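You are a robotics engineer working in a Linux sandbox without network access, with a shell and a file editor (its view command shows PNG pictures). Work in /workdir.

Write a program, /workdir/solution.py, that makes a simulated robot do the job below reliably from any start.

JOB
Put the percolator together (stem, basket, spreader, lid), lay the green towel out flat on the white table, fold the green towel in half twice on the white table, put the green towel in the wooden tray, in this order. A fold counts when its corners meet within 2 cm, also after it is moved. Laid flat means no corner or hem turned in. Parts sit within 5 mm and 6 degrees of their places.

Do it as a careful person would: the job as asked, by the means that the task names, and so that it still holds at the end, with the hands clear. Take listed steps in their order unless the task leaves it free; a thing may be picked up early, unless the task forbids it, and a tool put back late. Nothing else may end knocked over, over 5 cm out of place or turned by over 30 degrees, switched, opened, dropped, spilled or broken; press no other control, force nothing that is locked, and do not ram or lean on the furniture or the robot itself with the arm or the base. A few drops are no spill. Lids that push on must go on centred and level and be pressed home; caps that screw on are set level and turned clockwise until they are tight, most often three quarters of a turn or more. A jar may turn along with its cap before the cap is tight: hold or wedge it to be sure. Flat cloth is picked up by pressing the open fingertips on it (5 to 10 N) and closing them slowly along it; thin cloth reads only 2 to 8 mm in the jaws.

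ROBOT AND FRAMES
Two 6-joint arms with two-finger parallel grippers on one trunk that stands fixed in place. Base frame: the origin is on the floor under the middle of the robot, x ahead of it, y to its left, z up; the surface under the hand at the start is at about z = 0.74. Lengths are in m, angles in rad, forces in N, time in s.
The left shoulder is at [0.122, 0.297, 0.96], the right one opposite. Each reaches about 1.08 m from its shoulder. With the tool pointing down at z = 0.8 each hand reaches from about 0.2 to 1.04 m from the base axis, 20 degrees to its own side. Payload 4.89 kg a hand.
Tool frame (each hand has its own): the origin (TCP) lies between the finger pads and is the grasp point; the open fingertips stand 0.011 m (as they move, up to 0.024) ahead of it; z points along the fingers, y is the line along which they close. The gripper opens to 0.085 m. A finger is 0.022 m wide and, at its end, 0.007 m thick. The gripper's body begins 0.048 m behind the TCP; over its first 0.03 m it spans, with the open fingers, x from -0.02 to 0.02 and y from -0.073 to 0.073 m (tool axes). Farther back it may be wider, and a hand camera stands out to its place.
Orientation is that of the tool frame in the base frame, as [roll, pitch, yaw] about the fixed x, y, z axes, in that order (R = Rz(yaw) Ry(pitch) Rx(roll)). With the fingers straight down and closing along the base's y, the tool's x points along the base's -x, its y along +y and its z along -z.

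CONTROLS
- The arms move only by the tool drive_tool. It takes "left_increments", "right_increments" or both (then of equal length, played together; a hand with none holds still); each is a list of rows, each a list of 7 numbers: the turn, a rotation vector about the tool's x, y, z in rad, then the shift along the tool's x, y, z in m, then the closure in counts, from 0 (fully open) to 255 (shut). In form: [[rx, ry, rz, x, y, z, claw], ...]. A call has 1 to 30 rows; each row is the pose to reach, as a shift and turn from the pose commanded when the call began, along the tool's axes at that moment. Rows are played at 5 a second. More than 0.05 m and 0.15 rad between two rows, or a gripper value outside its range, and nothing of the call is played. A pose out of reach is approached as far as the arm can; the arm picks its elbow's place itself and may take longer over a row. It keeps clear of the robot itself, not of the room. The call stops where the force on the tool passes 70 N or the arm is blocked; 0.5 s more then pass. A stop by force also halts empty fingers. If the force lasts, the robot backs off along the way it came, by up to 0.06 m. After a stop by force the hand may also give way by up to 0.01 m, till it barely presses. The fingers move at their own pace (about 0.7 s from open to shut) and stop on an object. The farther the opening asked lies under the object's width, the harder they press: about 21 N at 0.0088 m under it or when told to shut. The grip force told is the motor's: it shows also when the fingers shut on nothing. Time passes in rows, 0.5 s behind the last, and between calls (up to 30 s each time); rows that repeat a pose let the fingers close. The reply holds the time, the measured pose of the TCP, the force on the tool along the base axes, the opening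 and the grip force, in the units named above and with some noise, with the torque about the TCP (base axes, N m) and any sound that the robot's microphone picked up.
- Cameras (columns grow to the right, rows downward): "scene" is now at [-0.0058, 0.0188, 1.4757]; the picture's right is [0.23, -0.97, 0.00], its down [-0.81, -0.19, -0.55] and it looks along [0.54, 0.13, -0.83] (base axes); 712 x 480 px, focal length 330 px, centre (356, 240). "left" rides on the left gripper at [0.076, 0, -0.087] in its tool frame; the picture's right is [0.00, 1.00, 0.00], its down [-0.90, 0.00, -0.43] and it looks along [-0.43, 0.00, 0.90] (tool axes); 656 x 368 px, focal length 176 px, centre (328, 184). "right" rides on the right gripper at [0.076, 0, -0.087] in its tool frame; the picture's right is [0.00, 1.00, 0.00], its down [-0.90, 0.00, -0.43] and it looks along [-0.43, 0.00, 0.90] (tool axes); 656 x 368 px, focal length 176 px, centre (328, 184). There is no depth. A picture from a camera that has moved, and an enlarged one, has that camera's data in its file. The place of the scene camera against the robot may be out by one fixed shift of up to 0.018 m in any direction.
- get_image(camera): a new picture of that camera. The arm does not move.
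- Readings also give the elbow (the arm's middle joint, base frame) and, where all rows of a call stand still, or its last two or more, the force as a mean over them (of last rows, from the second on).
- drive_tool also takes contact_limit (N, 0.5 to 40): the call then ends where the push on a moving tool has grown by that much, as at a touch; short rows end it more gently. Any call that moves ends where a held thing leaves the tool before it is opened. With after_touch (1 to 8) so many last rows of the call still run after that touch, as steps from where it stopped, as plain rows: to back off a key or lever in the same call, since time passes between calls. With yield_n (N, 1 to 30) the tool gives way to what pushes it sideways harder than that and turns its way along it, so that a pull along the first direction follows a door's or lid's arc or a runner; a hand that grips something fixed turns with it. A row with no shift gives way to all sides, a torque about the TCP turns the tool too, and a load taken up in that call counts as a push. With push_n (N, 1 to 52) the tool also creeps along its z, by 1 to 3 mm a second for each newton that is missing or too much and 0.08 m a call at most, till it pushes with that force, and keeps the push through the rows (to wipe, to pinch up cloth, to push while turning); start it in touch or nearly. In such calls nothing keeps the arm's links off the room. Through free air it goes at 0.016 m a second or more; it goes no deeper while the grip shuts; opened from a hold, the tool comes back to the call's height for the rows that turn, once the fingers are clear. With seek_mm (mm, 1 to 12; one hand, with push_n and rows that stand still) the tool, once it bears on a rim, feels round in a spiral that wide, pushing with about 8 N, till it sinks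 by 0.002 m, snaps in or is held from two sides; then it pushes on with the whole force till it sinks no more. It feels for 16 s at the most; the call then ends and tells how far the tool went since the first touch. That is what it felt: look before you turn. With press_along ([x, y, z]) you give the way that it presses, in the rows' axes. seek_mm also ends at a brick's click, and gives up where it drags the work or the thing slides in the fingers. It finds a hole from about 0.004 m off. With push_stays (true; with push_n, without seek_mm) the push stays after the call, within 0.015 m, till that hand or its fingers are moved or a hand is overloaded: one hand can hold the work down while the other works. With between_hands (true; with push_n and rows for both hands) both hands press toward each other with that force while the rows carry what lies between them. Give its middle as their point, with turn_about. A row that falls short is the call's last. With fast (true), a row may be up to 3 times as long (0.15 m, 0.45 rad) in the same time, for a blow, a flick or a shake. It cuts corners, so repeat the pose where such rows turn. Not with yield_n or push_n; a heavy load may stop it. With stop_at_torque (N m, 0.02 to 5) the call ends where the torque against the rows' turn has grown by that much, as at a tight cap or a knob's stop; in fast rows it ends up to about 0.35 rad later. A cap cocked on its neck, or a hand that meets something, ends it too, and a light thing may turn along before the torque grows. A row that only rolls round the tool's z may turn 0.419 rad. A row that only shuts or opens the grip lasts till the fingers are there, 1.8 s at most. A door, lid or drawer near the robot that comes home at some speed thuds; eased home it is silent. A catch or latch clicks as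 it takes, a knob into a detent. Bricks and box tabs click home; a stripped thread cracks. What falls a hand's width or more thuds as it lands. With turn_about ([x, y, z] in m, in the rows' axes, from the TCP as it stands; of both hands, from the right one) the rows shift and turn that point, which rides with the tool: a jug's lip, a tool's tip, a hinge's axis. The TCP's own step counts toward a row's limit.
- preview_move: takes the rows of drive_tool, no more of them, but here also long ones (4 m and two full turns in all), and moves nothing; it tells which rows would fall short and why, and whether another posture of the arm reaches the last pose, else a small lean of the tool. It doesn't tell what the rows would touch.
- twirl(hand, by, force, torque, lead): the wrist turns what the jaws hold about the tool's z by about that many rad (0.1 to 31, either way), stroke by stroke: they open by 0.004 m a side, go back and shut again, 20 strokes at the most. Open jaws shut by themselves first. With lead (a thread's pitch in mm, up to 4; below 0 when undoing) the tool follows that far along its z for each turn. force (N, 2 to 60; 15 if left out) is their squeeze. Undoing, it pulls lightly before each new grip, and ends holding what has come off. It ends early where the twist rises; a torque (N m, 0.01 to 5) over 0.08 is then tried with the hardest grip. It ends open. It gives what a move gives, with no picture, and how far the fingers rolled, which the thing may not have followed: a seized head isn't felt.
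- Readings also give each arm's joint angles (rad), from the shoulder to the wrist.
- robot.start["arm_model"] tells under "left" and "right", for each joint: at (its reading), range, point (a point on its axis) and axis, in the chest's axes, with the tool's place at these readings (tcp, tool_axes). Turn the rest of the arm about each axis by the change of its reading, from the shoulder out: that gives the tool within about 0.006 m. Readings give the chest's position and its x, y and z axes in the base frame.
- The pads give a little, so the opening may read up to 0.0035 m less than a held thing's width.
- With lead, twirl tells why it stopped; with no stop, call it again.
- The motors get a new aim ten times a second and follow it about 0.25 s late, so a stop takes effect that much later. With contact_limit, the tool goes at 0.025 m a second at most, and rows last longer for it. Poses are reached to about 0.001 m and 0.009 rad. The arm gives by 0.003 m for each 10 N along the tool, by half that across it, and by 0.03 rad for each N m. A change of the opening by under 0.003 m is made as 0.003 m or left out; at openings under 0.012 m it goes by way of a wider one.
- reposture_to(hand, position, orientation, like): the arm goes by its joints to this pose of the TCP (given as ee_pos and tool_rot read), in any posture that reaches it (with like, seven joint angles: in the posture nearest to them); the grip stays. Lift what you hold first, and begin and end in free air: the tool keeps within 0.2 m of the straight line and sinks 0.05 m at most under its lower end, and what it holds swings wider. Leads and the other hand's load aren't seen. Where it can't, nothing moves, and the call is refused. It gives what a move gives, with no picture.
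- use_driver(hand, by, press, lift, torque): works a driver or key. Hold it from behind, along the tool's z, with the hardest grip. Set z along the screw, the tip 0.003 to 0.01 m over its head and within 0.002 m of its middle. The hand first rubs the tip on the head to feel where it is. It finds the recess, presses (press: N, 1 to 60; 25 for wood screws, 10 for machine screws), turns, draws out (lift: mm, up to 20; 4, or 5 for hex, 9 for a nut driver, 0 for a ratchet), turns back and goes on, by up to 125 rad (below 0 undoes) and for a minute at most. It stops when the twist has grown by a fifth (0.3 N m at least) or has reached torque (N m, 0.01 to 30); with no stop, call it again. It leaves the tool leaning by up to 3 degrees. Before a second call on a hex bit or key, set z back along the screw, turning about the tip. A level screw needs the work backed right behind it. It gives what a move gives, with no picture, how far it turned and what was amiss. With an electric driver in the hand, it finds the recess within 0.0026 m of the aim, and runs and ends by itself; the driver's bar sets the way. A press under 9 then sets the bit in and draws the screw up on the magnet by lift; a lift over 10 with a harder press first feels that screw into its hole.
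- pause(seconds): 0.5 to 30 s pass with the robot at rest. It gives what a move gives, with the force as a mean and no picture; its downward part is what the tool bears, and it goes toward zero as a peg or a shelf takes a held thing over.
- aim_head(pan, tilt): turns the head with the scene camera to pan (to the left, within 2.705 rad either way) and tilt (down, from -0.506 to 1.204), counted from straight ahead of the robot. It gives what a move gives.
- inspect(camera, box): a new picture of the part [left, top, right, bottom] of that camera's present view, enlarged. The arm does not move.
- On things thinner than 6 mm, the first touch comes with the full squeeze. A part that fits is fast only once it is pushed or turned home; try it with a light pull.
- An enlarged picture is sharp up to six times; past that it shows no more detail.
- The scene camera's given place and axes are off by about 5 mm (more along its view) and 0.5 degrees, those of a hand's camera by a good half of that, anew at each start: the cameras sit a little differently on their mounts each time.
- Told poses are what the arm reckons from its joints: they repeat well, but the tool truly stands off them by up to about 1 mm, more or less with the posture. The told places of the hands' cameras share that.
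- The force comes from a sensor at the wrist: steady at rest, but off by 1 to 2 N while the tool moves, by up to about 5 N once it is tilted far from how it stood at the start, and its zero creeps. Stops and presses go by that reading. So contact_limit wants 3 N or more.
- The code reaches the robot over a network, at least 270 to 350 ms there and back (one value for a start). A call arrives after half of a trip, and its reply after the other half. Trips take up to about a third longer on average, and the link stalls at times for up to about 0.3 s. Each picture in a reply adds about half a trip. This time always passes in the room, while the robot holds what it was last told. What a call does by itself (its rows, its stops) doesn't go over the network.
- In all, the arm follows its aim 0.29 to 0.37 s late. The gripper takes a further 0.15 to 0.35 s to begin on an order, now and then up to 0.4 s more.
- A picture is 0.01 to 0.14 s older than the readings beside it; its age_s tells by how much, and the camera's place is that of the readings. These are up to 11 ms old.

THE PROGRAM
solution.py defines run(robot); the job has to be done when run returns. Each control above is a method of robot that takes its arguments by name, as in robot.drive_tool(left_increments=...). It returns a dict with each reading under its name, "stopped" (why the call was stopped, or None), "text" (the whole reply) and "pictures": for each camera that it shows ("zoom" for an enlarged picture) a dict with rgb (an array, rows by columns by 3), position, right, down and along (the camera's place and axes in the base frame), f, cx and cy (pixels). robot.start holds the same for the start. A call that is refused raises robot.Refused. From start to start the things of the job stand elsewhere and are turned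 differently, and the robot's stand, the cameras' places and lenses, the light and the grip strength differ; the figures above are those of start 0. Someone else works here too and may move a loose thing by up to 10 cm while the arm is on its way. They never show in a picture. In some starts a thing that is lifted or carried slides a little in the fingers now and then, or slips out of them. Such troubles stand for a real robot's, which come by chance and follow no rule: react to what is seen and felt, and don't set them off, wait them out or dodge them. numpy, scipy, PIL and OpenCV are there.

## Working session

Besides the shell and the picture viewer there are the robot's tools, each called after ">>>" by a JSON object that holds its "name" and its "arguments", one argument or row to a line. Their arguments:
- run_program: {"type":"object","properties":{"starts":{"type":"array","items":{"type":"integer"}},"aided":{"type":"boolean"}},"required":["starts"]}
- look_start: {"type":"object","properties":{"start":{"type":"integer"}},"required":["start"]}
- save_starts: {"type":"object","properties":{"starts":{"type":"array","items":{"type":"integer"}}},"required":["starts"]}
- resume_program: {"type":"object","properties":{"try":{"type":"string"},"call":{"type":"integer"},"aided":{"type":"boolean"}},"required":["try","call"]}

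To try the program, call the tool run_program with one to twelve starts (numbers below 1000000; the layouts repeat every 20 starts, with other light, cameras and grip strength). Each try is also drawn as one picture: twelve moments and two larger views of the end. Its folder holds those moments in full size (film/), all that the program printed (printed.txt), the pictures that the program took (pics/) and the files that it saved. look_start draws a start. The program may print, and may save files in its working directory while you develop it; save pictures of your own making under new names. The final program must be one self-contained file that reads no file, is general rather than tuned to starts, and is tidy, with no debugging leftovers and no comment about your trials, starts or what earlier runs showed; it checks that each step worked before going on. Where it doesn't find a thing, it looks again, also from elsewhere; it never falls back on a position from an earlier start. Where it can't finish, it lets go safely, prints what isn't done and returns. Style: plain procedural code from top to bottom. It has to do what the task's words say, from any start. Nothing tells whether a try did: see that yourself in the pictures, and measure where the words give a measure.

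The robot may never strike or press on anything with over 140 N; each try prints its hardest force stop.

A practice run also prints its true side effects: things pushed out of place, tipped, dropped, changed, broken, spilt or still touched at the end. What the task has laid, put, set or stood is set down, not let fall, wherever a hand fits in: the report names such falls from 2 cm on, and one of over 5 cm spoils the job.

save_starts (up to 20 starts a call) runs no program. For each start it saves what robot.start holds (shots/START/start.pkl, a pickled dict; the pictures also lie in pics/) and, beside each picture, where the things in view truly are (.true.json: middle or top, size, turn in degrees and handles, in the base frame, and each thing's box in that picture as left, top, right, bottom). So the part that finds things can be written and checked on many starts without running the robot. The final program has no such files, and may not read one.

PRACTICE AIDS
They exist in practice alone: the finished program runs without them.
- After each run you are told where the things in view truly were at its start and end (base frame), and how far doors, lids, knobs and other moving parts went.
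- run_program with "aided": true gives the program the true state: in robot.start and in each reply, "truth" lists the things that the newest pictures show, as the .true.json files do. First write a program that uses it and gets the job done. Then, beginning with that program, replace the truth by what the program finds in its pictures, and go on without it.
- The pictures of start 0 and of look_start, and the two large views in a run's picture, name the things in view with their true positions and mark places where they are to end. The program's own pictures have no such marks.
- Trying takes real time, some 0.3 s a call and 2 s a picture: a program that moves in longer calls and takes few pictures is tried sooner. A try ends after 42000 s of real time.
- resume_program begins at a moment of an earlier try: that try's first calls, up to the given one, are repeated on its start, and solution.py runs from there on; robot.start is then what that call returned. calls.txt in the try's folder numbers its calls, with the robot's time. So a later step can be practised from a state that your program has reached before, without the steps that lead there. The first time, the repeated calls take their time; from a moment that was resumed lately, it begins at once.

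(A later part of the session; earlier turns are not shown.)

View /workdir/tmp/sc0.png

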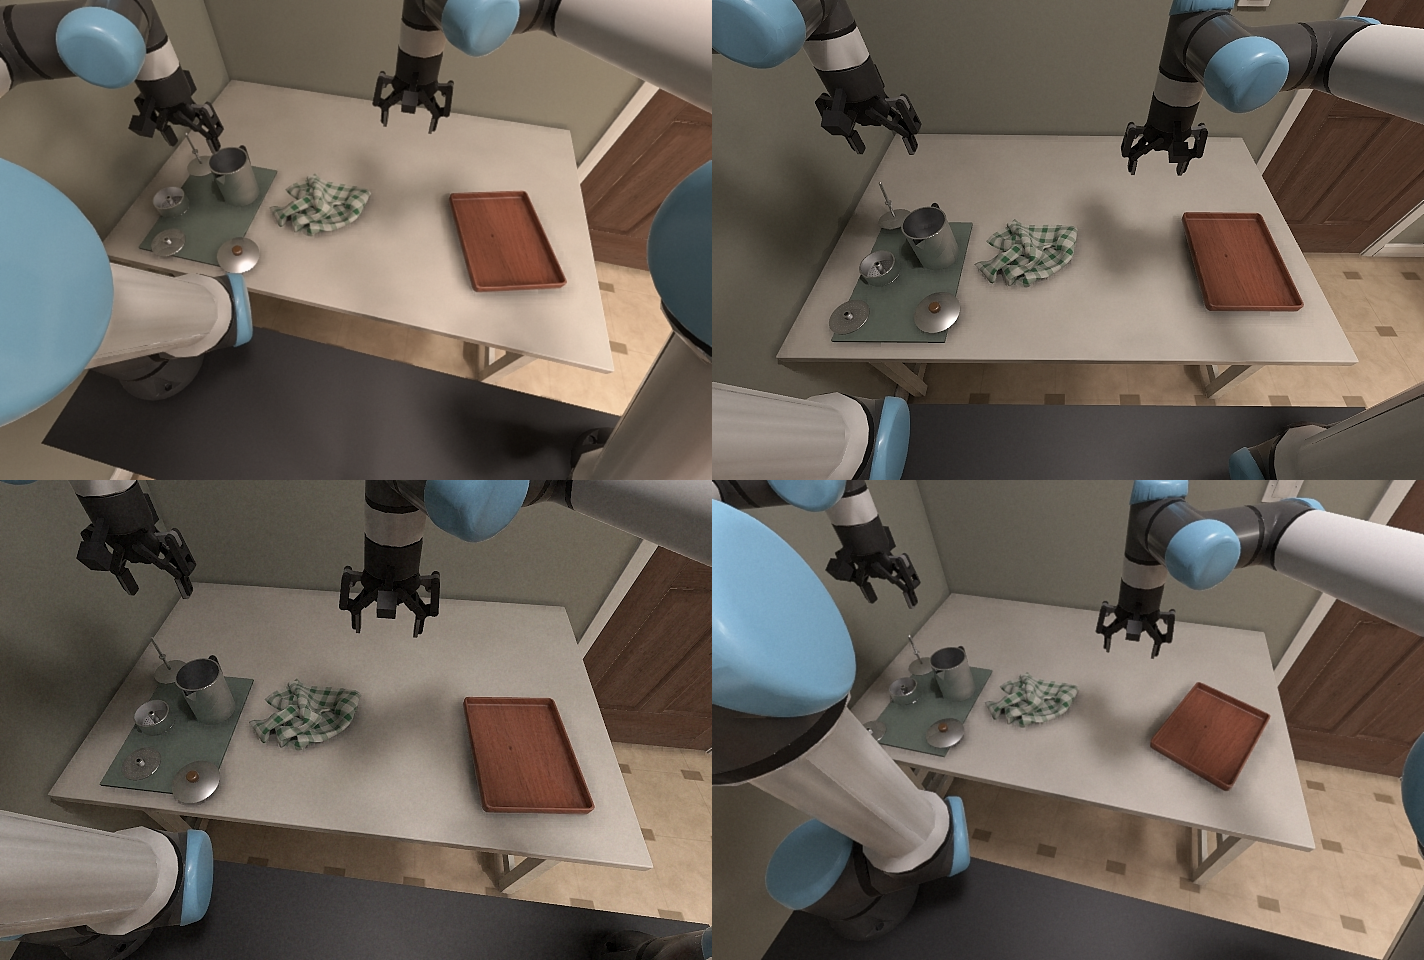

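View /workdir/tmp/sc4.png

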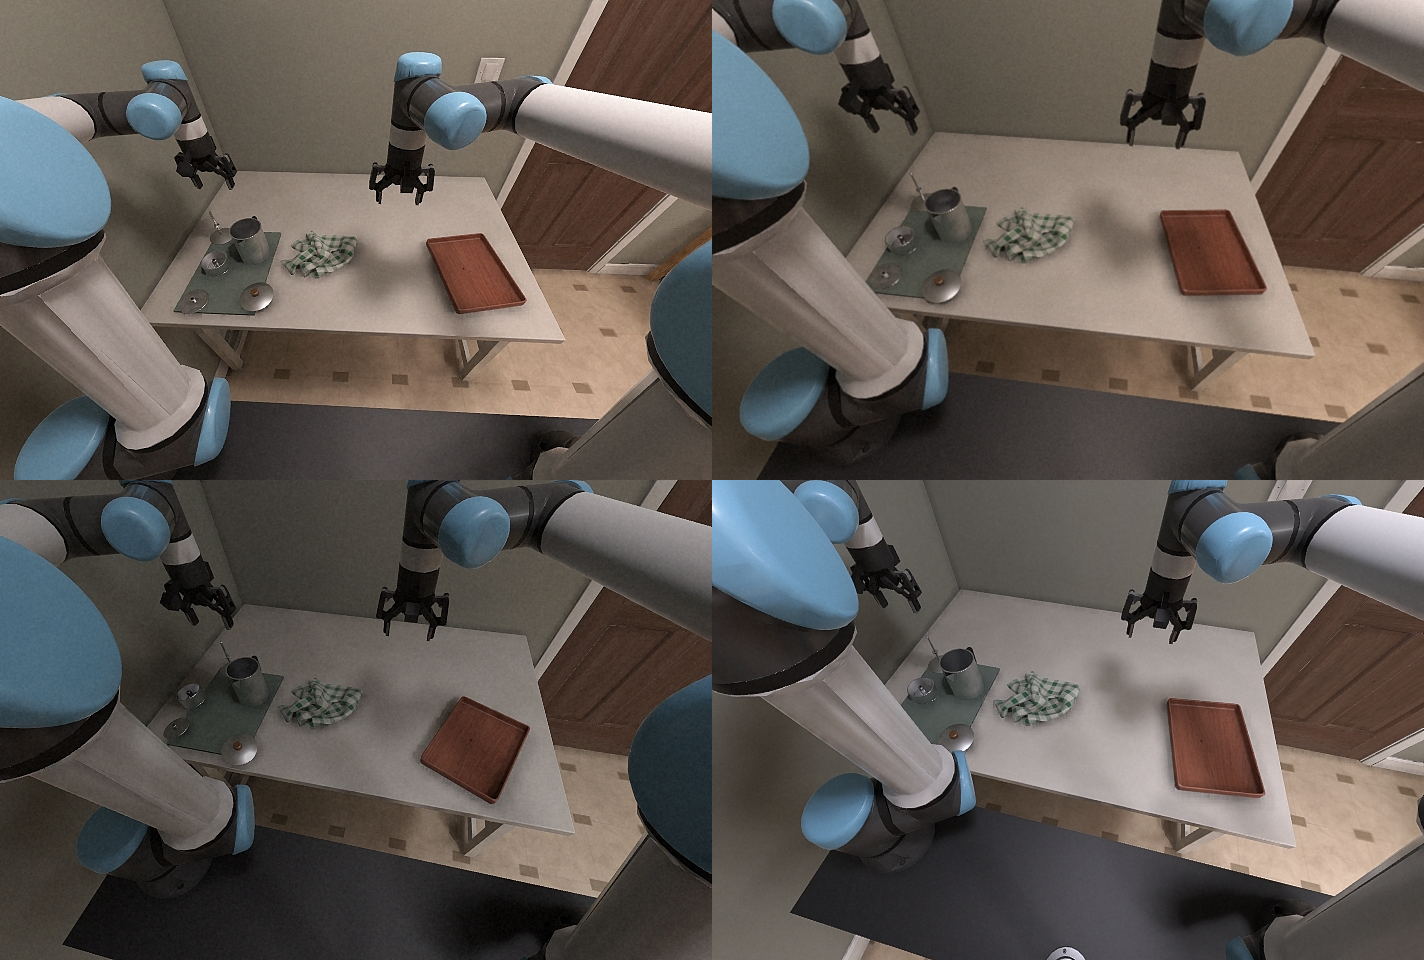

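View /workdir/tmp/sc12.png

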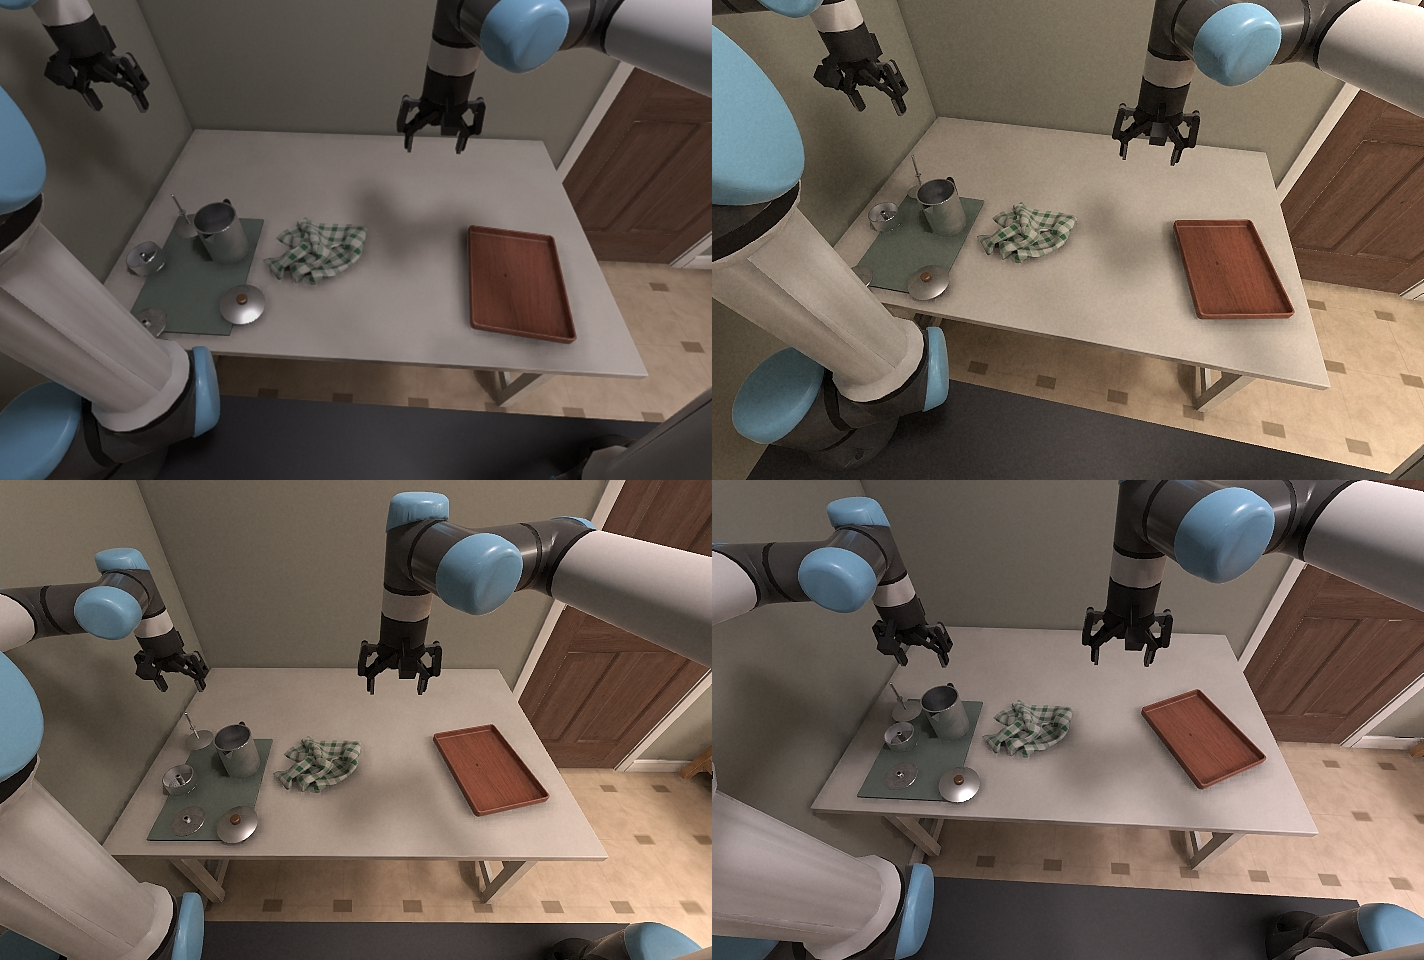

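```bash
cd /workdir; mkdir -p dev; cat > dev/base.py <<'E'
import math, time, pickle
import numpy as np
import cv2
from scipy.spatial.transform import Rotation as Rot

S = {}

def unit(v):
    v = np.asarray(v, float)
    return v / np.linalg.norm(v)

def note(reply):
    S['last'] = reply
    return reply

def measured(hand):
    r = S['last']
    return np.array(r[hand + '_ee_pos'], float), Rot.from_euler('xyz', r[hand + '_tool_rot']).as_matrix()

def init(robot):
    S['robot'] = robot
    note(robot.start)
    S['cmd'] = {h: measured(h) for h in ('left', 'right')}
    S['claw'] = {h: 0 if robot.start[h + '_gripper_width'] > 0.08 else 255 for h in ('left', 'right')}

def down(yaw=0.0, pitch=0.0):
    """yaw 0: camera on the robot's side; pitch>0 swings the fingers away from the camera side."""
    base = np.diag([-1.0, 1.0, -1.0])
    return Rot.from_euler('z', yaw).as_matrix() @ Rot.from_euler('y', -pitch).as_matrix() @ base

def rows_for(hand, poses):
    p0, R0 = S['cmd'][hand]
    return [list(map(float, Rot.from_matrix(R0.T @ R).as_rotvec())) + list(map(float, R0.T @ (p - p0))) + [float(c)] for p, R, c in poses]

def play(paths, **kw):
    n = max(len(v) for v in paths.values())
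    paths = {h: v + [v[-1]] * (n - len(v)) for h, v in paths.items()}
    for i in range(0, n, 30):
        args = {h + '_increments': rows_for(h, v[i:i + 30]) for h, v in paths.items()}
        r = note(S['robot'].drive_tool(**args, **kw))
        for h, v in paths.items():
            p, R, c = v[i:i + 30][-1]
            S['claw'][h] = c
            S['cmd'][h] = (p, R)
            if r['stopped'] or 'push_n' in kw:
                S['cmd'][h] = measured(h)
        if r['stopped']:
            print('stopped:', r['stopped'])
            break
    return r

def line(a, b, claw, step=0.045, turn=0.14, n=None):
    (p0, R0), (p1, R1) = a, b
    rv = Rot.from_matrix(R0.T @ R1).as_rotvec()
    n = n or max(1, math.ceil(np.linalg.norm(p1 - p0) / step), math.ceil(np.linalg.norm(rv) / turn))
    return [(p0 + (p1 - p0) * k / n, R0 @ Rot.from_rotvec(rv * k / n).as_matrix(), claw) for k in range(1, n + 1)]

def path(hand, *goals, claw=None, step=0.045, turn=0.14):
    claw = S['claw'][hand] if claw is None else claw
    cur = S['cmd'][hand]
    out = []
    for g in goals:
        g = (np.array(g[0], float), cur[1] if g[1] is None else g[1]) if isinstance(g, tuple) else (np.array(g, float), cur[1])
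        out += line(cur, g, claw, step, turn)
        cur = g
    return out

def move(hand, *goals, claw=None, step=0.045, turn=0.14, hold=0, **kw):
    p = path(hand, *goals, claw=claw, step=step, turn=turn)
    return play({hand: p + [p[-1]] * hold}, **kw)

def grip(hand, claw, n=1, **kw):
    p, R = S['cmd'][hand]
    return play({hand: [(p, R, claw)] * n}, **kw)

def project(pic, P):
    d = np.asarray(P, float) - pic['position']
    z = d @ pic['along']
    return np.stack([pic['cx'] + pic['f'] * (d @ pic['right']) / z, pic['cy'] + pic['f'] * (d @ pic['down']) / z], -1)

def picture(cam):
    return note(S['robot'].get_image(camera=cam))['pictures'][cam]

def zoom(cam, box):
    return note(S['robot'].inspect(camera=cam, box=[int(round(b)) for b in box]))['pictures']['zoom']

def truth(r=None):
    r = r or S['last']
    t = r.get('truth')
    if t is None: return {}
    if isinstance(t, dict): t = t['things']
    return {o['name']: o for o in t}
E
cat > dev/t1.py <<'E'
def run(robot):
    init(robot)
    T = truth()
    print(robot.start.keys())
    print(robot.start['truth'])
    t0=time.time()
    for name, dz in [('pump stem',0.13),('coffee basket',0.12),('spreader disc',0.1),('percolator lid',0.1),('percolator pot',0.16)]:
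        c = np.array(T[name]['centre'])
        r = move('left', (np.array([c[0]-0.02, c[1]-0.02, max(c[2]+dz, 0.93)]), down(0.0)))
        print(name, time.time()-t0, r['clock'], S['cmd']['left'][0], measured('left')[0], r['left_tool_rot'], list(r['pictures']))
        pic = picture('left')
        print(time.time()-t0)
        u,v = project(pic, c)
        z = zoom('left', [u-80,v-60,u+80,v+60])
        print(time.time()-t0, z['rgb'].shape, z['f'], z['cx'], z['cy'], S['last']['clock'])
    print(S['last']['text'])
    # side looks
    c = np.array(T['pump stem']['centre'])
    r = move('left', (np.array([0.48, 0.60, 0.93]), down(0.0, 0.5)))
    pic = picture('left')
    u,v = project(pic, c)
    z = zoom('left', [u-80,v-70,u+80,v+70])
    r = move('left', (np.array([0.42, 0.50, 1.0]), down(0.0, 0.0)))
    r = move('left', (np.array([0.42, 0.50, 0.9]), down(1.0, 0.5)))
    pic = picture('left')
    for name in ['coffee basket','spreader disc']:
        u,v = project(pic, np.array(T[name]['centre']))
        z = zoom('left', [u-55,v-40,u+55,v+40])
    r = move('left', (np.array([0.42, 0.50, 1.05]), down(0.0, 0.0)))
    c = np.array(T['green towel']['centre'])
    r = move('right', (np.array([c[0]-0.0, c[1]-0.05, 0.95]), down(0.0, 0.0)))
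    pic = picture('right')
    u,v = project(pic, c)
    z = zoom('right', [u-110,v-80,u+110,v+80])
    print(time.time()-t0, S['last']['clock'])
E
cat dev/base.py dev/t1.py > solution.py
```

```text
(no output)
```

>>> {"name": "run_program", "arguments": {
  "starts": [0],
  "aided": true
}}

```text
start 0: the program crashed; ended at 4 s after 3 calls; force stops 0; side effects: none; picture: runs/002_start0/film.png
truly, at the start (base frame, m): pump stem middle [0.611, 0.65, 0.811], turned 152.0 degrees; coffee basket middle [0.445, 0.648, 0.769], turned 88.0 degrees; spreader disc middle [0.333, 0.6, 0.757], turned -102.0 degrees; percolator lid middle [0.339, 0.403, 0.765], turned -118.0 degrees; green towel middle [0.541, 0.255, 0.757], its own corners [[0.518, 0.381, 0.741], [0.453, 0.284, 0.741], [0.621, 0.194, 0.741], [0.587, 0.373, 0.741]], 31% lying open; white table top [0.675, 0.145, 0.74], turned -90.0 degrees; linen tray top [0.554, -0.25, 0.745], turned -73.0 degrees; percolator pot middle [0.546, 0.485, 0.814], turned -90.0 degrees; draining board middle [0.475, 0.545, 0.744], turned -90.0 degrees; wooden tray middle [0.554, -0.25, 0.754], turned -73.0 degrees
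truly, at the end (base frame, m): pump stem middle [0.611, 0.65, 0.811], turned 152.0 degrees; coffee basket middle [0.445, 0.648, 0.769], turned 88.0 degrees; spreader disc middle [0.333, 0.6, 0.757], turned -102.0 degrees; percolator lid middle [0.339, 0.403, 0.765], turned -118.0 degrees; green towel middle [0.541, 0.255, 0.757], its own corners [[0.518, 0.381, 0.741], [0.453, 0.284, 0.741], [0.621, 0.194, 0.741], [0.587, 0.373, 0.741]], 31% lying open; white table top [0.675, 0.145, 0.74], turned -90.0 degrees; linen tray top [0.554, -0.25, 0.745], turned -73.0 degrees; percolator pot middle [0.546, 0.485, 0.814], turned -90.0 degrees; draining board middle [0.475, 0.545, 0.744], turned -90.0 degrees; wooden tray middle [0.554, -0.25, 0.754], turned -73.0 degrees
ped', 'text', 'clock', 'left_ee_pos', 'left_tool_rot', 'left_force', 'left_wrist_torque', 'left_gripper_width', 'left_grip_force', 'left_joint angles', 'left_elbow', 'right_ee_pos', 'right_tool_rot', 'right_force', 'right_wrist_torque', 'right_gripper_width', 'right_grip_force', 'right_joint angles', 'right_elbow', 'chest position', 'chest axes', 'head pan, tilt', 'truth', 'pictures', 'arm_model'])
[{'name': 'pump stem', 'centre': [0.611, 0.65, 0.811], 'size': [0.09, 0.09, 0.124], 'yaw': 152.0, 'tilt': 0, 'foot_top_z': [0.749, 0.873]}, {'name': 'coffee basket', 'centre': [0.445, 0.648, 0.769], 'size': [0.079, 0.079, 0.04], 'yaw': 88.0, 'tilt': 0, 'foot_top_z': [0.749, 0.789]}, {'name': 'spreader disc', 'centre': [0.333, 0.6, 0.757], 'size': [0.083, 0.083, 0.016], 'yaw': -102.0, 'tilt': 0, 'foot_top_z': [0.749, 0.765]}, {'name': 'percolator lid', 'centre': [0.339, 0.403, 0.765], 'size': [0.103, 0.103, 0.037], 'yaw': -118.0, 'tilt': 8, 'foot_top_z': [0.737, 0.793]}, {'name': 'green towel', 'centre': [0.541, 0.255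, 0.757], 'corners': [[0.47, 0.199, 0.747], [0.626, 0.121, 0.742], [0.654, 0.305, 0.742], [0.508, 0.391, 0.745]], 'top_z': 0.806, 'own_corners': [[0.518, 0.381, 0.741], [0.453, 0.284, 0.741], [0.621, 0.194, 0.741], [0.587, 0.373, 0.741]], 'lies_open': 0.31}, {'name': 'white table', 'top': [0.675, 0.145, 0.74], 'size': [1.25, 0.8], 'yaw': -90.0}, {'name': 'linen tray', 'top': [0.554, -0.25, 0.745], 'size': [0.213, 0.288], 'yaw': -73.0}, {'name': 'percolator pot', 'centre': [0.546, 0.485, 0.814], 'size': [0.1, 0.157, 0.13], 'yaw': -90.0, 'tilt': 0, 'foot_top_z': [0.749, 0.879]}, {'name': 'draining board', 'centre': [0.475, 0.545, 0.744], 'size': [0.25, 0.35, 0.009], 'yaw': -90.0, 'tilt': 0, 'foot_top_z': [0.74, 0.749]}, {'name': 'wooden tray', 'centre': [0.554, -0.25, 0.754], 'size': [0.225, 0.3, 0.028], 'yaw': -73.0, 'tilt': 0, 'foot_top_z': [0.74, 0.768]}]
pump stem 1.6828856468200684 2.2 [0.591 0.63  0.941] [0.5915 0.6302 0.9409] [-3.14, -0.002, -3.141] []
2.358604669570923
Traceback (most recent call last):
  File "solution.py", line 107, in run
    print(time.time()-t0, z['rgb'].shape, z['f'], z['cx'], z['cy'], S['last']['clock'])
                                                                    ~~~~~~~~~^^^^^^^^^
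KeyError: 'clock'
```

```bash
cd /workdir; sed -i "s/return note(S\['robot'\].get_image(camera=cam))/return S['robot'].get_image(camera=cam)/; s/return note(S\['robot'\].inspect(camera=cam, box=\[int(round(b)) for b in box\]))/return S['robot'].inspect(camera=cam, box=[int(round(b)) for b in box])/" dev/base.py; sed -i "/print(robot.start/d" dev/t1.py; cat dev/base.py dev/t1.py > solution.py; ls -R runs
```

```text
runs:
002_start0

runs/002_start0:
calls.txt
film
film.png
pics
printed.txt
solution.py

runs/002_start0/film:
00_0s.png
01_0s.png
02_0s.png
03_0s.png
04_0s.png
05_0s.png
06_4s.png
07_4s.png
08_4s.png
09_4s.png
10_4s.png
11_4s.png

runs/002_start0/pics:
000_left.json
000_left.png
000_right.json
000_right.png
000_scene.json
000_scene.png
002_left.json
002_left.png
003_zoom.json
003_zoom.png
```

>>> {"name": "run_program", "arguments": {
  "starts": [0],
  "aided": true
}}

```text
start 0: the program ran to its end; ended at 29 s after 27 calls; force stops 0; side effects: none; picture: runs/003_start0/film.png
truly, at the start (base frame, m): pump stem middle [0.611, 0.65, 0.811], turned 152.0 degrees; coffee basket middle [0.445, 0.648, 0.769], turned 88.0 degrees; spreader disc middle [0.333, 0.6, 0.757], turned -102.0 degrees; percolator lid middle [0.339, 0.403, 0.765], turned -118.0 degrees; green towel middle [0.541, 0.255, 0.757], its own corners [[0.518, 0.381, 0.741], [0.453, 0.284, 0.741], [0.621, 0.194, 0.741], [0.587, 0.373, 0.741]], 31% lying open; white table top [0.675, 0.145, 0.74], turned -90.0 degrees; linen tray top [0.554, -0.25, 0.745], turned -73.0 degrees; percolator pot middle [0.546, 0.485, 0.814], turned -90.0 degrees; draining board middle [0.475, 0.545, 0.744], turned -90.0 degrees; wooden tray middle [0.554, -0.25, 0.754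], turned -73.0 degrees
truly, at the end (base frame, m): pump stem middle [0.611, 0.65, 0.811], turned 152.0 degrees; coffee basket middle [0.445, 0.648, 0.769], turned 88.0 degrees; spreader disc middle [0.333, 0.6, 0.757], turned -102.0 degrees; percolator lid middle [0.339, 0.403, 0.765], turned -118.0 degrees; green towel middle [0.541, 0.255, 0.757], its own corners [[0.518, 0.381, 0.741], [0.453, 0.284, 0.741], [0.621, 0.194, 0.741], [0.587, 0.373, 0.741]], 31% lying open; white table top [0.675, 0.145, 0.74], turned -90.0 degrees; linen tray top [0.554, -0.25, 0.745], turned -73.0 degrees; percolator pot middle [0.546, 0.485, 0.814], turned -90.0 degrees; draining board middle [0.475, 0.545, 0.744], turned -90.0 degrees
pump stem 1.3443028926849365 2.2 [0.591 0.63  0.941] [0.5915 0.6302 0.9409] [-3.14, -0.002, -3.141] []
1.9224350452423096
2.521543502807617 (368, 656, 3) 539.5 285.1 199.3 2.2
coffee basket 3.7206859588623047 5.1 [0.425 0.628 0.93 ] [0.4253 0.6276 0.9301] [3.141, 0.004, 3.142] []
4.38856315612793
5.002566337585449 (368, 656, 3) 539.5 288.1 226.9 5.1
spreader disc 6.176401615142822 7.8 [0.313 0.58  0.93 ] [0.3136 0.5798 0.9296] [3.14, 0.004, 3.142] []
6.777151346206665
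7.398125886917114 (368, 656, 3) 539.5 291.2 233.1 7.8
percolator lid 8.792047262191772 10.7 [0.319 0.383 0.93 ] [0.3186 0.3829 0.9304] [3.138, 0.0, -3.141] []
9.481937170028687
10.194838762283325 (368, 656, 3) 539.5 291.2 226.9 10.7
percolator pot 11.859389305114746 14.0 [0.526 0.465 0.974] [0.5268 0.4653 0.9743] [-3.14, -0.004, -3.141] []
12.43826961517334
13.123858451843262 (368, 656, 3) 539.5 291.2 223.9 14.0
clock: 14.0
left_ee_pos: [0.5268, 0.4653, 0.9743]
left_tool_rot: [-3.14, -0.004, -3.141]
left_force: [-0.1, -0.2, 0.2]
left_wrist_torque: [0.02, -0.02, 0.01]
left_gripper_width: 0.0853
left_grip_force: 0.0
left_joint angles: [-0.387, -0.009, 0.0, 2.025, 2.011, 1.571, -0.387]
left_elbow: [0.0591, 0.4122, 1.385]
right_ee_pos: [0.559, 0.0434, 1.0539]
right_tool_rot: [3.142, 0.0, -3.141]
right_force: [0.0, -0.1, 0.2]
right_wrist_torque: [0.02, -0.02, -0.01]
right_gripper_width: 0.0853
right_grip_force: 0.0
right_joint angles: [0.552, 0.435, 0.0, 1.262, 1.696, 1.571, 0.552]
right_elbow: [0.2089, -0.32, 1.3461]
left joints allow a turn about the tool's z of: [2.618, -3.316]
chest position: [0.0001, 0.0, 0.9599]
chest axes: [[1.0, -0.0001, 0.0], [0.0001, 1.0, 0.0], [0.0, 0.0, 1.0]]
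head pan, tilt: [0.23, 0.988]
26.26346182823181 28.3
```

```bash
cd /workdir; ls runs/003_start0/pics; cat > dev/mont.py <<'E'
import sys
from PIL import Image, ImageDraw
import os
def mont(files, out, cols=2, scale=1.0):
    ims=[Image.open(f).convert('RGB') for f in files]
    ims=[i.resize((int(i.width*scale),int(i.height*scale)),Image.LANCZOS) for i in ims]
    w=max(i.width for i in ims); h=max(i.height for i in ims)
    rows=(len(ims)+cols-1)//cols
    M=Image.new('RGB',(w*cols,h*rows))
    for k,i in enumerate(ims):
        d=ImageDraw.Draw(i); d.text((3,3),'/'.join(files[k].split('/')[-3:]),fill=(255,255,0))
        M.paste(i,((k%cols)*w,(k//cols)*h))
    M.save(out)
if __name__=='__main__':
    mont(sys.argv[4:], sys.argv[1], int(sys.argv[2]), float(sys.argv[3]))
E
python3 dev/mont.py tmp/a.png 2 1 runs/003_start0/pics/*zoom.png | head
```

```text
000_left.json
000_left.png
000_right.json
000_right.png
000_scene.json
000_scene.png
002_left.json
002_left.png
003_zoom.json
003_zoom.png
006_left.json
006_left.png
007_zoom.json
007_zoom.png
009_left.json
009_left.png
010_zoom.json
010_zoom.png
013_left.json
013_left.png
014_zoom.json
014_zoom.png
016_left.json
016_left.png
017_zoom.json
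017_zoom.png
020_left.json
020_left.png
021_zoom.json
021_zoom.png
025_left.json
025_left.png
026_zoom.json
026_zoom.png
027_zoom.json
027_zoom.png
031_right.json
031_right.png
032_zoom.json
032_zoom.png
```

View /workdir/tmp/a.png

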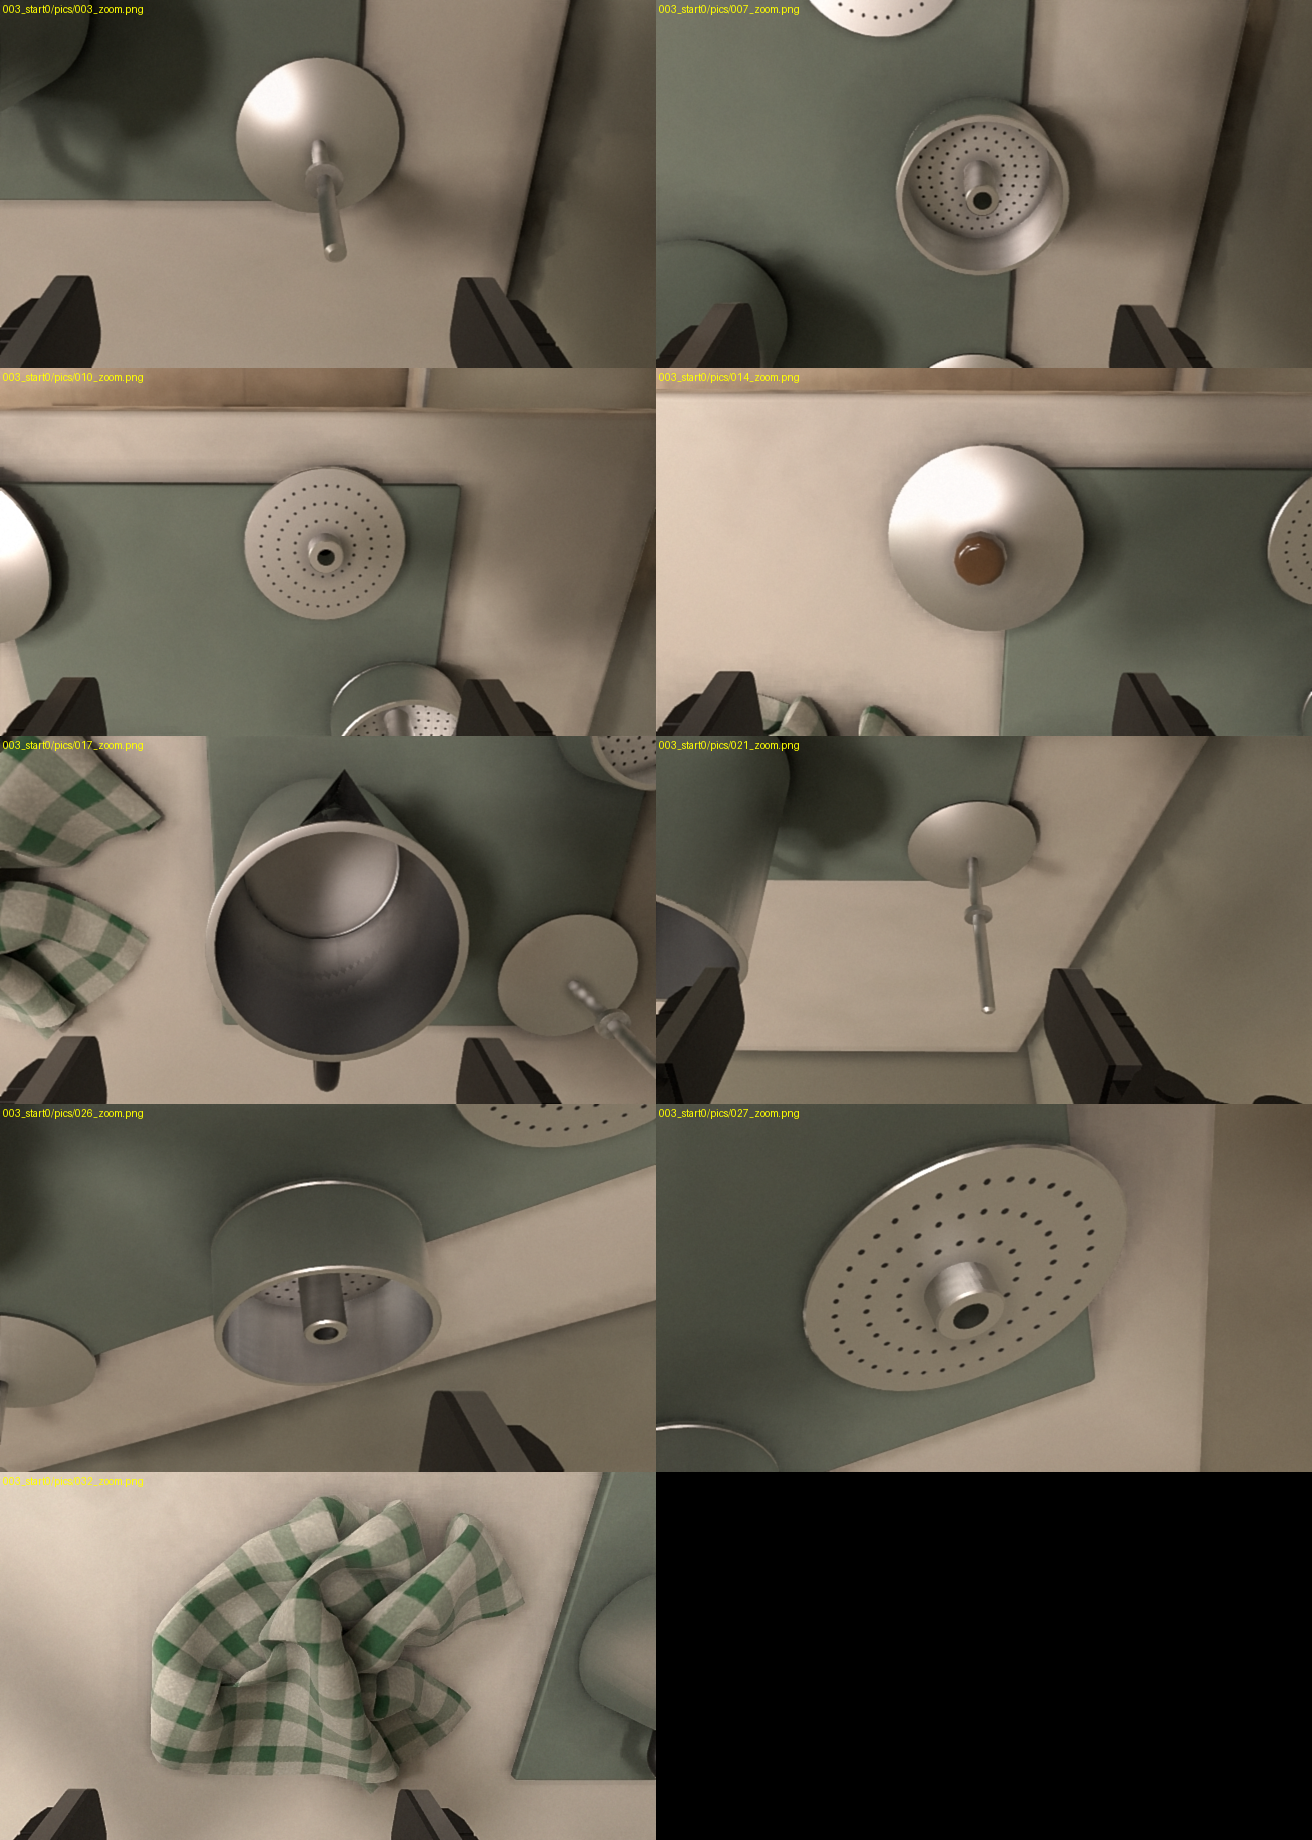

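```bash
cd /workdir; cat >> dev/base.py <<'E'

TABLE = 0.74
def counts(w):
    return float(np.clip(255 * (1 - w / 0.0853), 0, 255))

def tip(w):
    return 0.0245 - 0.0572 + math.sqrt(0.0572 ** 2 - (w / 2 - 0.005) ** 2)

def state(tag, hand):
    r = S['last']
    print(f"{tag} t={r['clock']} rt={time.time()-S.setdefault('t0',time.time()):.0f}", hand, r[hand + '_ee_pos'], 'F', r[hand + '_force'], 'w', r[hand + '_gripper_width'], r[hand + '_grip_force'])

def towel(tag='', cam='scene'):
    r = S['robot'].get_image(camera=cam)
    t = truth(r).get('green towel')
    print(tag, t and (t['own_corners'], t['lies_open'], t['top_z']))
    return t

def pinch(hand, xy, R, w=0.04, force=7, n=8, z=TABLE):
    move(hand, (np.array([xy[0], xy[1], z + 0.10]), R), (np.array([xy[0], xy[1], z + tip(w) + 0.004]), R), claw=counts(w), step=0.04)
    state('above', hand)
    p, R = S['cmd'][hand]
    c0 = counts(w)
    play({hand: [(p, R, c0)] * 4}, push_n=force)
    state('pressed', hand)
    p = S['cmd'][hand][0]
    play({hand: [(p, R, c0 + (255 - c0) * k / n) for k in range(1, n + 1)] + [(p, R, 255)] * 2}, push_n=force)
    S['cmd'][hand] = (S['cmd'][hand][0], R)
    state('shut', hand)
E
cat > dev/t2.py <<'E'
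def run(robot):
    init(robot)
    t = truth()['green towel']
    C = np.array(t['own_corners'])
    # calibrate claw and tip
    move('right', (np.array([0.5, -0.02, 0.80]), down(0)))
    for c in [0, 60, 120, 160, 200, 255]:
        grip('right', c, 3)
        move('right', np.array([0.5, -0.02, 0.77]))
        r = move('right', np.array([0.5, -0.02, 0.745]), step=0.003, contact_limit=5)
        state(f'touch {c}', 'right')
        move('right', np.array([0.5, -0.02, 0.78]))
    move('right', (np.array([0.5, -0.2, 1.0]), down(0)), claw=0)
    # camera on the -y side : yaw +90
    R = down(math.pi / 2)
    xy = C[0, :2] + np.array([0, -0.022])
    move('left', (np.array([xy[0], xy[1], 1.0]), R))
    pinch('left', xy, R)
    pic = picture('left')
    move('left', np.array([xy[0], xy[1] - 0.02, 0.82]), step=0.02)
    state('lift', 'left')
    pic = picture('left')
    towel('lifted')
    move('left', np.array([0.5, 0.15, 1.2]), step=0.03)
    state('high', 'left')
    towel('high')
    pic = picture('right')
    print(S['last']['text'])
E
cat dev/base.py dev/t2.py > solution.py
```

```text
(no output)
```

>>> {"name": "run_program", "arguments": {
  "starts": [0],
  "aided": true
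}}

```text
start 0: the program ran to its end; ended at 63 s after 37 calls; force stops 0; side effects: green towel is still touched; picture: runs/004_start0/film.png
truly, at the start (base frame, m): pump stem middle [0.611, 0.65, 0.811], turned 152.0 degrees; coffee basket middle [0.445, 0.648, 0.769], turned 88.0 degrees; spreader disc middle [0.333, 0.6, 0.757], turned -102.0 degrees; percolator lid middle [0.339, 0.403, 0.765], turned -118.0 degrees; green towel middle [0.541, 0.255, 0.757], its own corners [[0.518, 0.381, 0.741], [0.453, 0.284, 0.741], [0.621, 0.194, 0.741], [0.587, 0.373, 0.741]], 31% lying open; white table top [0.675, 0.145, 0.74], turned -90.0 degrees; linen tray top [0.554, -0.25, 0.745], turned -73.0 degrees; percolator pot middle [0.546, 0.485, 0.814], turned -90.0 degrees; draining board middle [0.475, 0.545, 0.744], turned -90.0 degrees; wooden tray middle [0.554, -0.25, 0.754], turned -73.0 degrees
truly, at the end (base frame, m): pump stem middle [0.611, 0.65, 0.811], turned 152.0 degrees; coffee basket middle [0.445, 0.648, 0.769], turned 88.0 degrees; spreader disc middle [0.333, 0.6, 0.757], turned -102.0 degrees; percolator lid middle [0.339, 0.403, 0.765], turned -118.0 degrees; green towel middle [0.489, 0.126, 0.954], its own corners [[0.511, 0.165, 1.188], [0.531, 0.182, 0.777], [0.529, 0.122, 0.741], [0.527, 0.14, 0.967]], 10% lying open; white table top [0.675, 0.145, 0.74], turned -90.0 degrees; linen tray top [0.554, -0.25, 0.745], turned -73.0 degrees; wooden tray middle [0.554, -0.25, 0.754], turned -73.0 degrees
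0.1, 0.1, 1.4] w 0.0652 0.1
stopped: stopped in row 5 (right hand): the force on the tool changed by as much as was asked; the commanded pose now lies on the row's line, as far along as the tool got
touch 120 t=20.8 rt=10 right [0.5001, -0.0209, 0.7615] F [-0.1, -0.1, 1.5] w 0.0452 0.0
stopped: stopped in row 5 (right hand): the force on the tool changed by as much as was asked; the commanded pose now lies on the row's line, as far along as the tool got
touch 160 t=27.1 rt=15 right [0.5003, -0.0196, 0.7631] F [0.1, -0.1, 0.8] w 0.0312 0.1
stopped: stopped in row 4 (right hand): the force on the tool changed by as much as was asked; the commanded pose now lies on the row's line, as far along as the tool got
touch 200 t=33.2 rt=19 right [0.4999, -0.0197, 0.764] F [0.1, 0.1, 1.0] w 0.0183 0.0
stopped: stopped in row 5 (right hand): the force on the tool changed by as much as was asked; the commanded pose now lies on the row's line, as far along as the tool got
touch 255 t=39.3 rt=25 right [0.4998, -0.0199, 0.7637] F [0.1, -0.1, 0.9] w 0.0 15.8
above t=48.6 rt=33 left [0.5179, 0.359, 0.7668] F [0.3, -0.4, -0.2] w 0.0405 0.1
pressed t=50.4 rt=41 left [0.5185, 0.3591, 0.7644] F [-0.5, -0.8, 8.5] w 0.0407 1.6
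shut t=54.8 rt=58 left [0.5179, 0.3593, 0.7665] F [0.1, -0.4, 3.3] w 0.0028 20.8
lift t=56.8 rt=66 left [0.5169, 0.3387, 0.8176] F [0.2, 0.3, 0.0] w 0.0028 20.9
lifted ([[0.531, 0.352, 0.805], [0.453, 0.283, 0.741], [0.621, 0.194, 0.741], [0.588, 0.374, 0.741]], 0.29, 0.815)
high t=61.8 rt=84 left [0.4965, 0.1525, 1.1991] F [0.5, 0.3, -0.5] w 0.0028 21.3
high ([[0.511, 0.165, 1.188], [0.521, 0.189, 0.777], [0.527, 0.124, 0.741], [0.512, 0.135, 0.965]], 0.1, 1.188)
clock: 61.8
left_ee_pos: [0.4965, 0.1525, 1.1991]
left_tool_rot: [-3.135, -0.005, -1.576]
left_force: [0.5, 0.3, -0.5]
left_wrist_torque: [-0.05, 0.07, 0.01]
left_gripper_width: 0.0028
left_grip_force: 21.3
left_joint angles: [0.283, 0.009, 0.0, 1.421, 1.438, 1.567, 1.85]
left_elbow: [0.0621, 0.4119, 1.3851]
right_ee_pos: [0.4995, -0.2005, 0.9994]
right_tool_rot: [-3.138, 0.0, 3.142]
right_force: [-0.2, 0.0, 0.0]
right_wrist_torque: [0.0, -0.02, -0.02]
right_gripper_width: 0.0853
right_grip_force: 0.1
right_joint angles: [0.188, 0.019, 0.0, 1.925, 1.944, 1.574, 0.188]
right_elbow: [0.0669, -0.412, 1.3851]
left joints allow a turn about the tool's z of: [4.887, -1.047]
chest position: [0.0001, 0.0, 0.9599]
chest axes: [[1.0, 0.0, 0.0], [0.0, 1.0, 0.0], [0.0, 0.0, 1.0]]
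head pan, tilt: [0.23, 0.988]
```

```bash
cd /workdir; grep touch runs/004_start0/printed.txt; ls runs/004_start0/pics; python3 dev/mont.py tmp/a.png 2 1 $(ls runs/004_start0/pics/*.png | tail -n 5)
```

```text
touch 0 t=7.6 rt=-0 right [0.5003, -0.0196, 0.7507] F [0.2, 0.4, 1.0] w 0.0853 0.3
touch 60 t=14.6 rt=5 right [0.4993, -0.0198, 0.7575] F [-0.1, 0.1, 1.4] w 0.0652 0.1
touch 120 t=20.8 rt=10 right [0.5001, -0.0209, 0.7615] F [-0.1, -0.1, 1.5] w 0.0452 0.0
touch 160 t=27.1 rt=15 right [0.5003, -0.0196, 0.7631] F [0.1, -0.1, 0.8] w 0.0312 0.1
touch 200 t=33.2 rt=19 right [0.4999, -0.0197, 0.764] F [0.1, 0.1, 1.0] w 0.0183 0.0
touch 255 t=39.3 rt=25 right [0.4998, -0.0199, 0.7637] F [0.1, -0.1, 0.9] w 0.0 15.8
000_left.json
000_left.png
000_right.json
000_right.png
000_scene.json
000_scene.png
039_left.json
039_left.png
041_left.json
041_left.png
042_scene.json
042_scene.png
044_scene.json
044_scene.png
045_right.json
045_right.png
```

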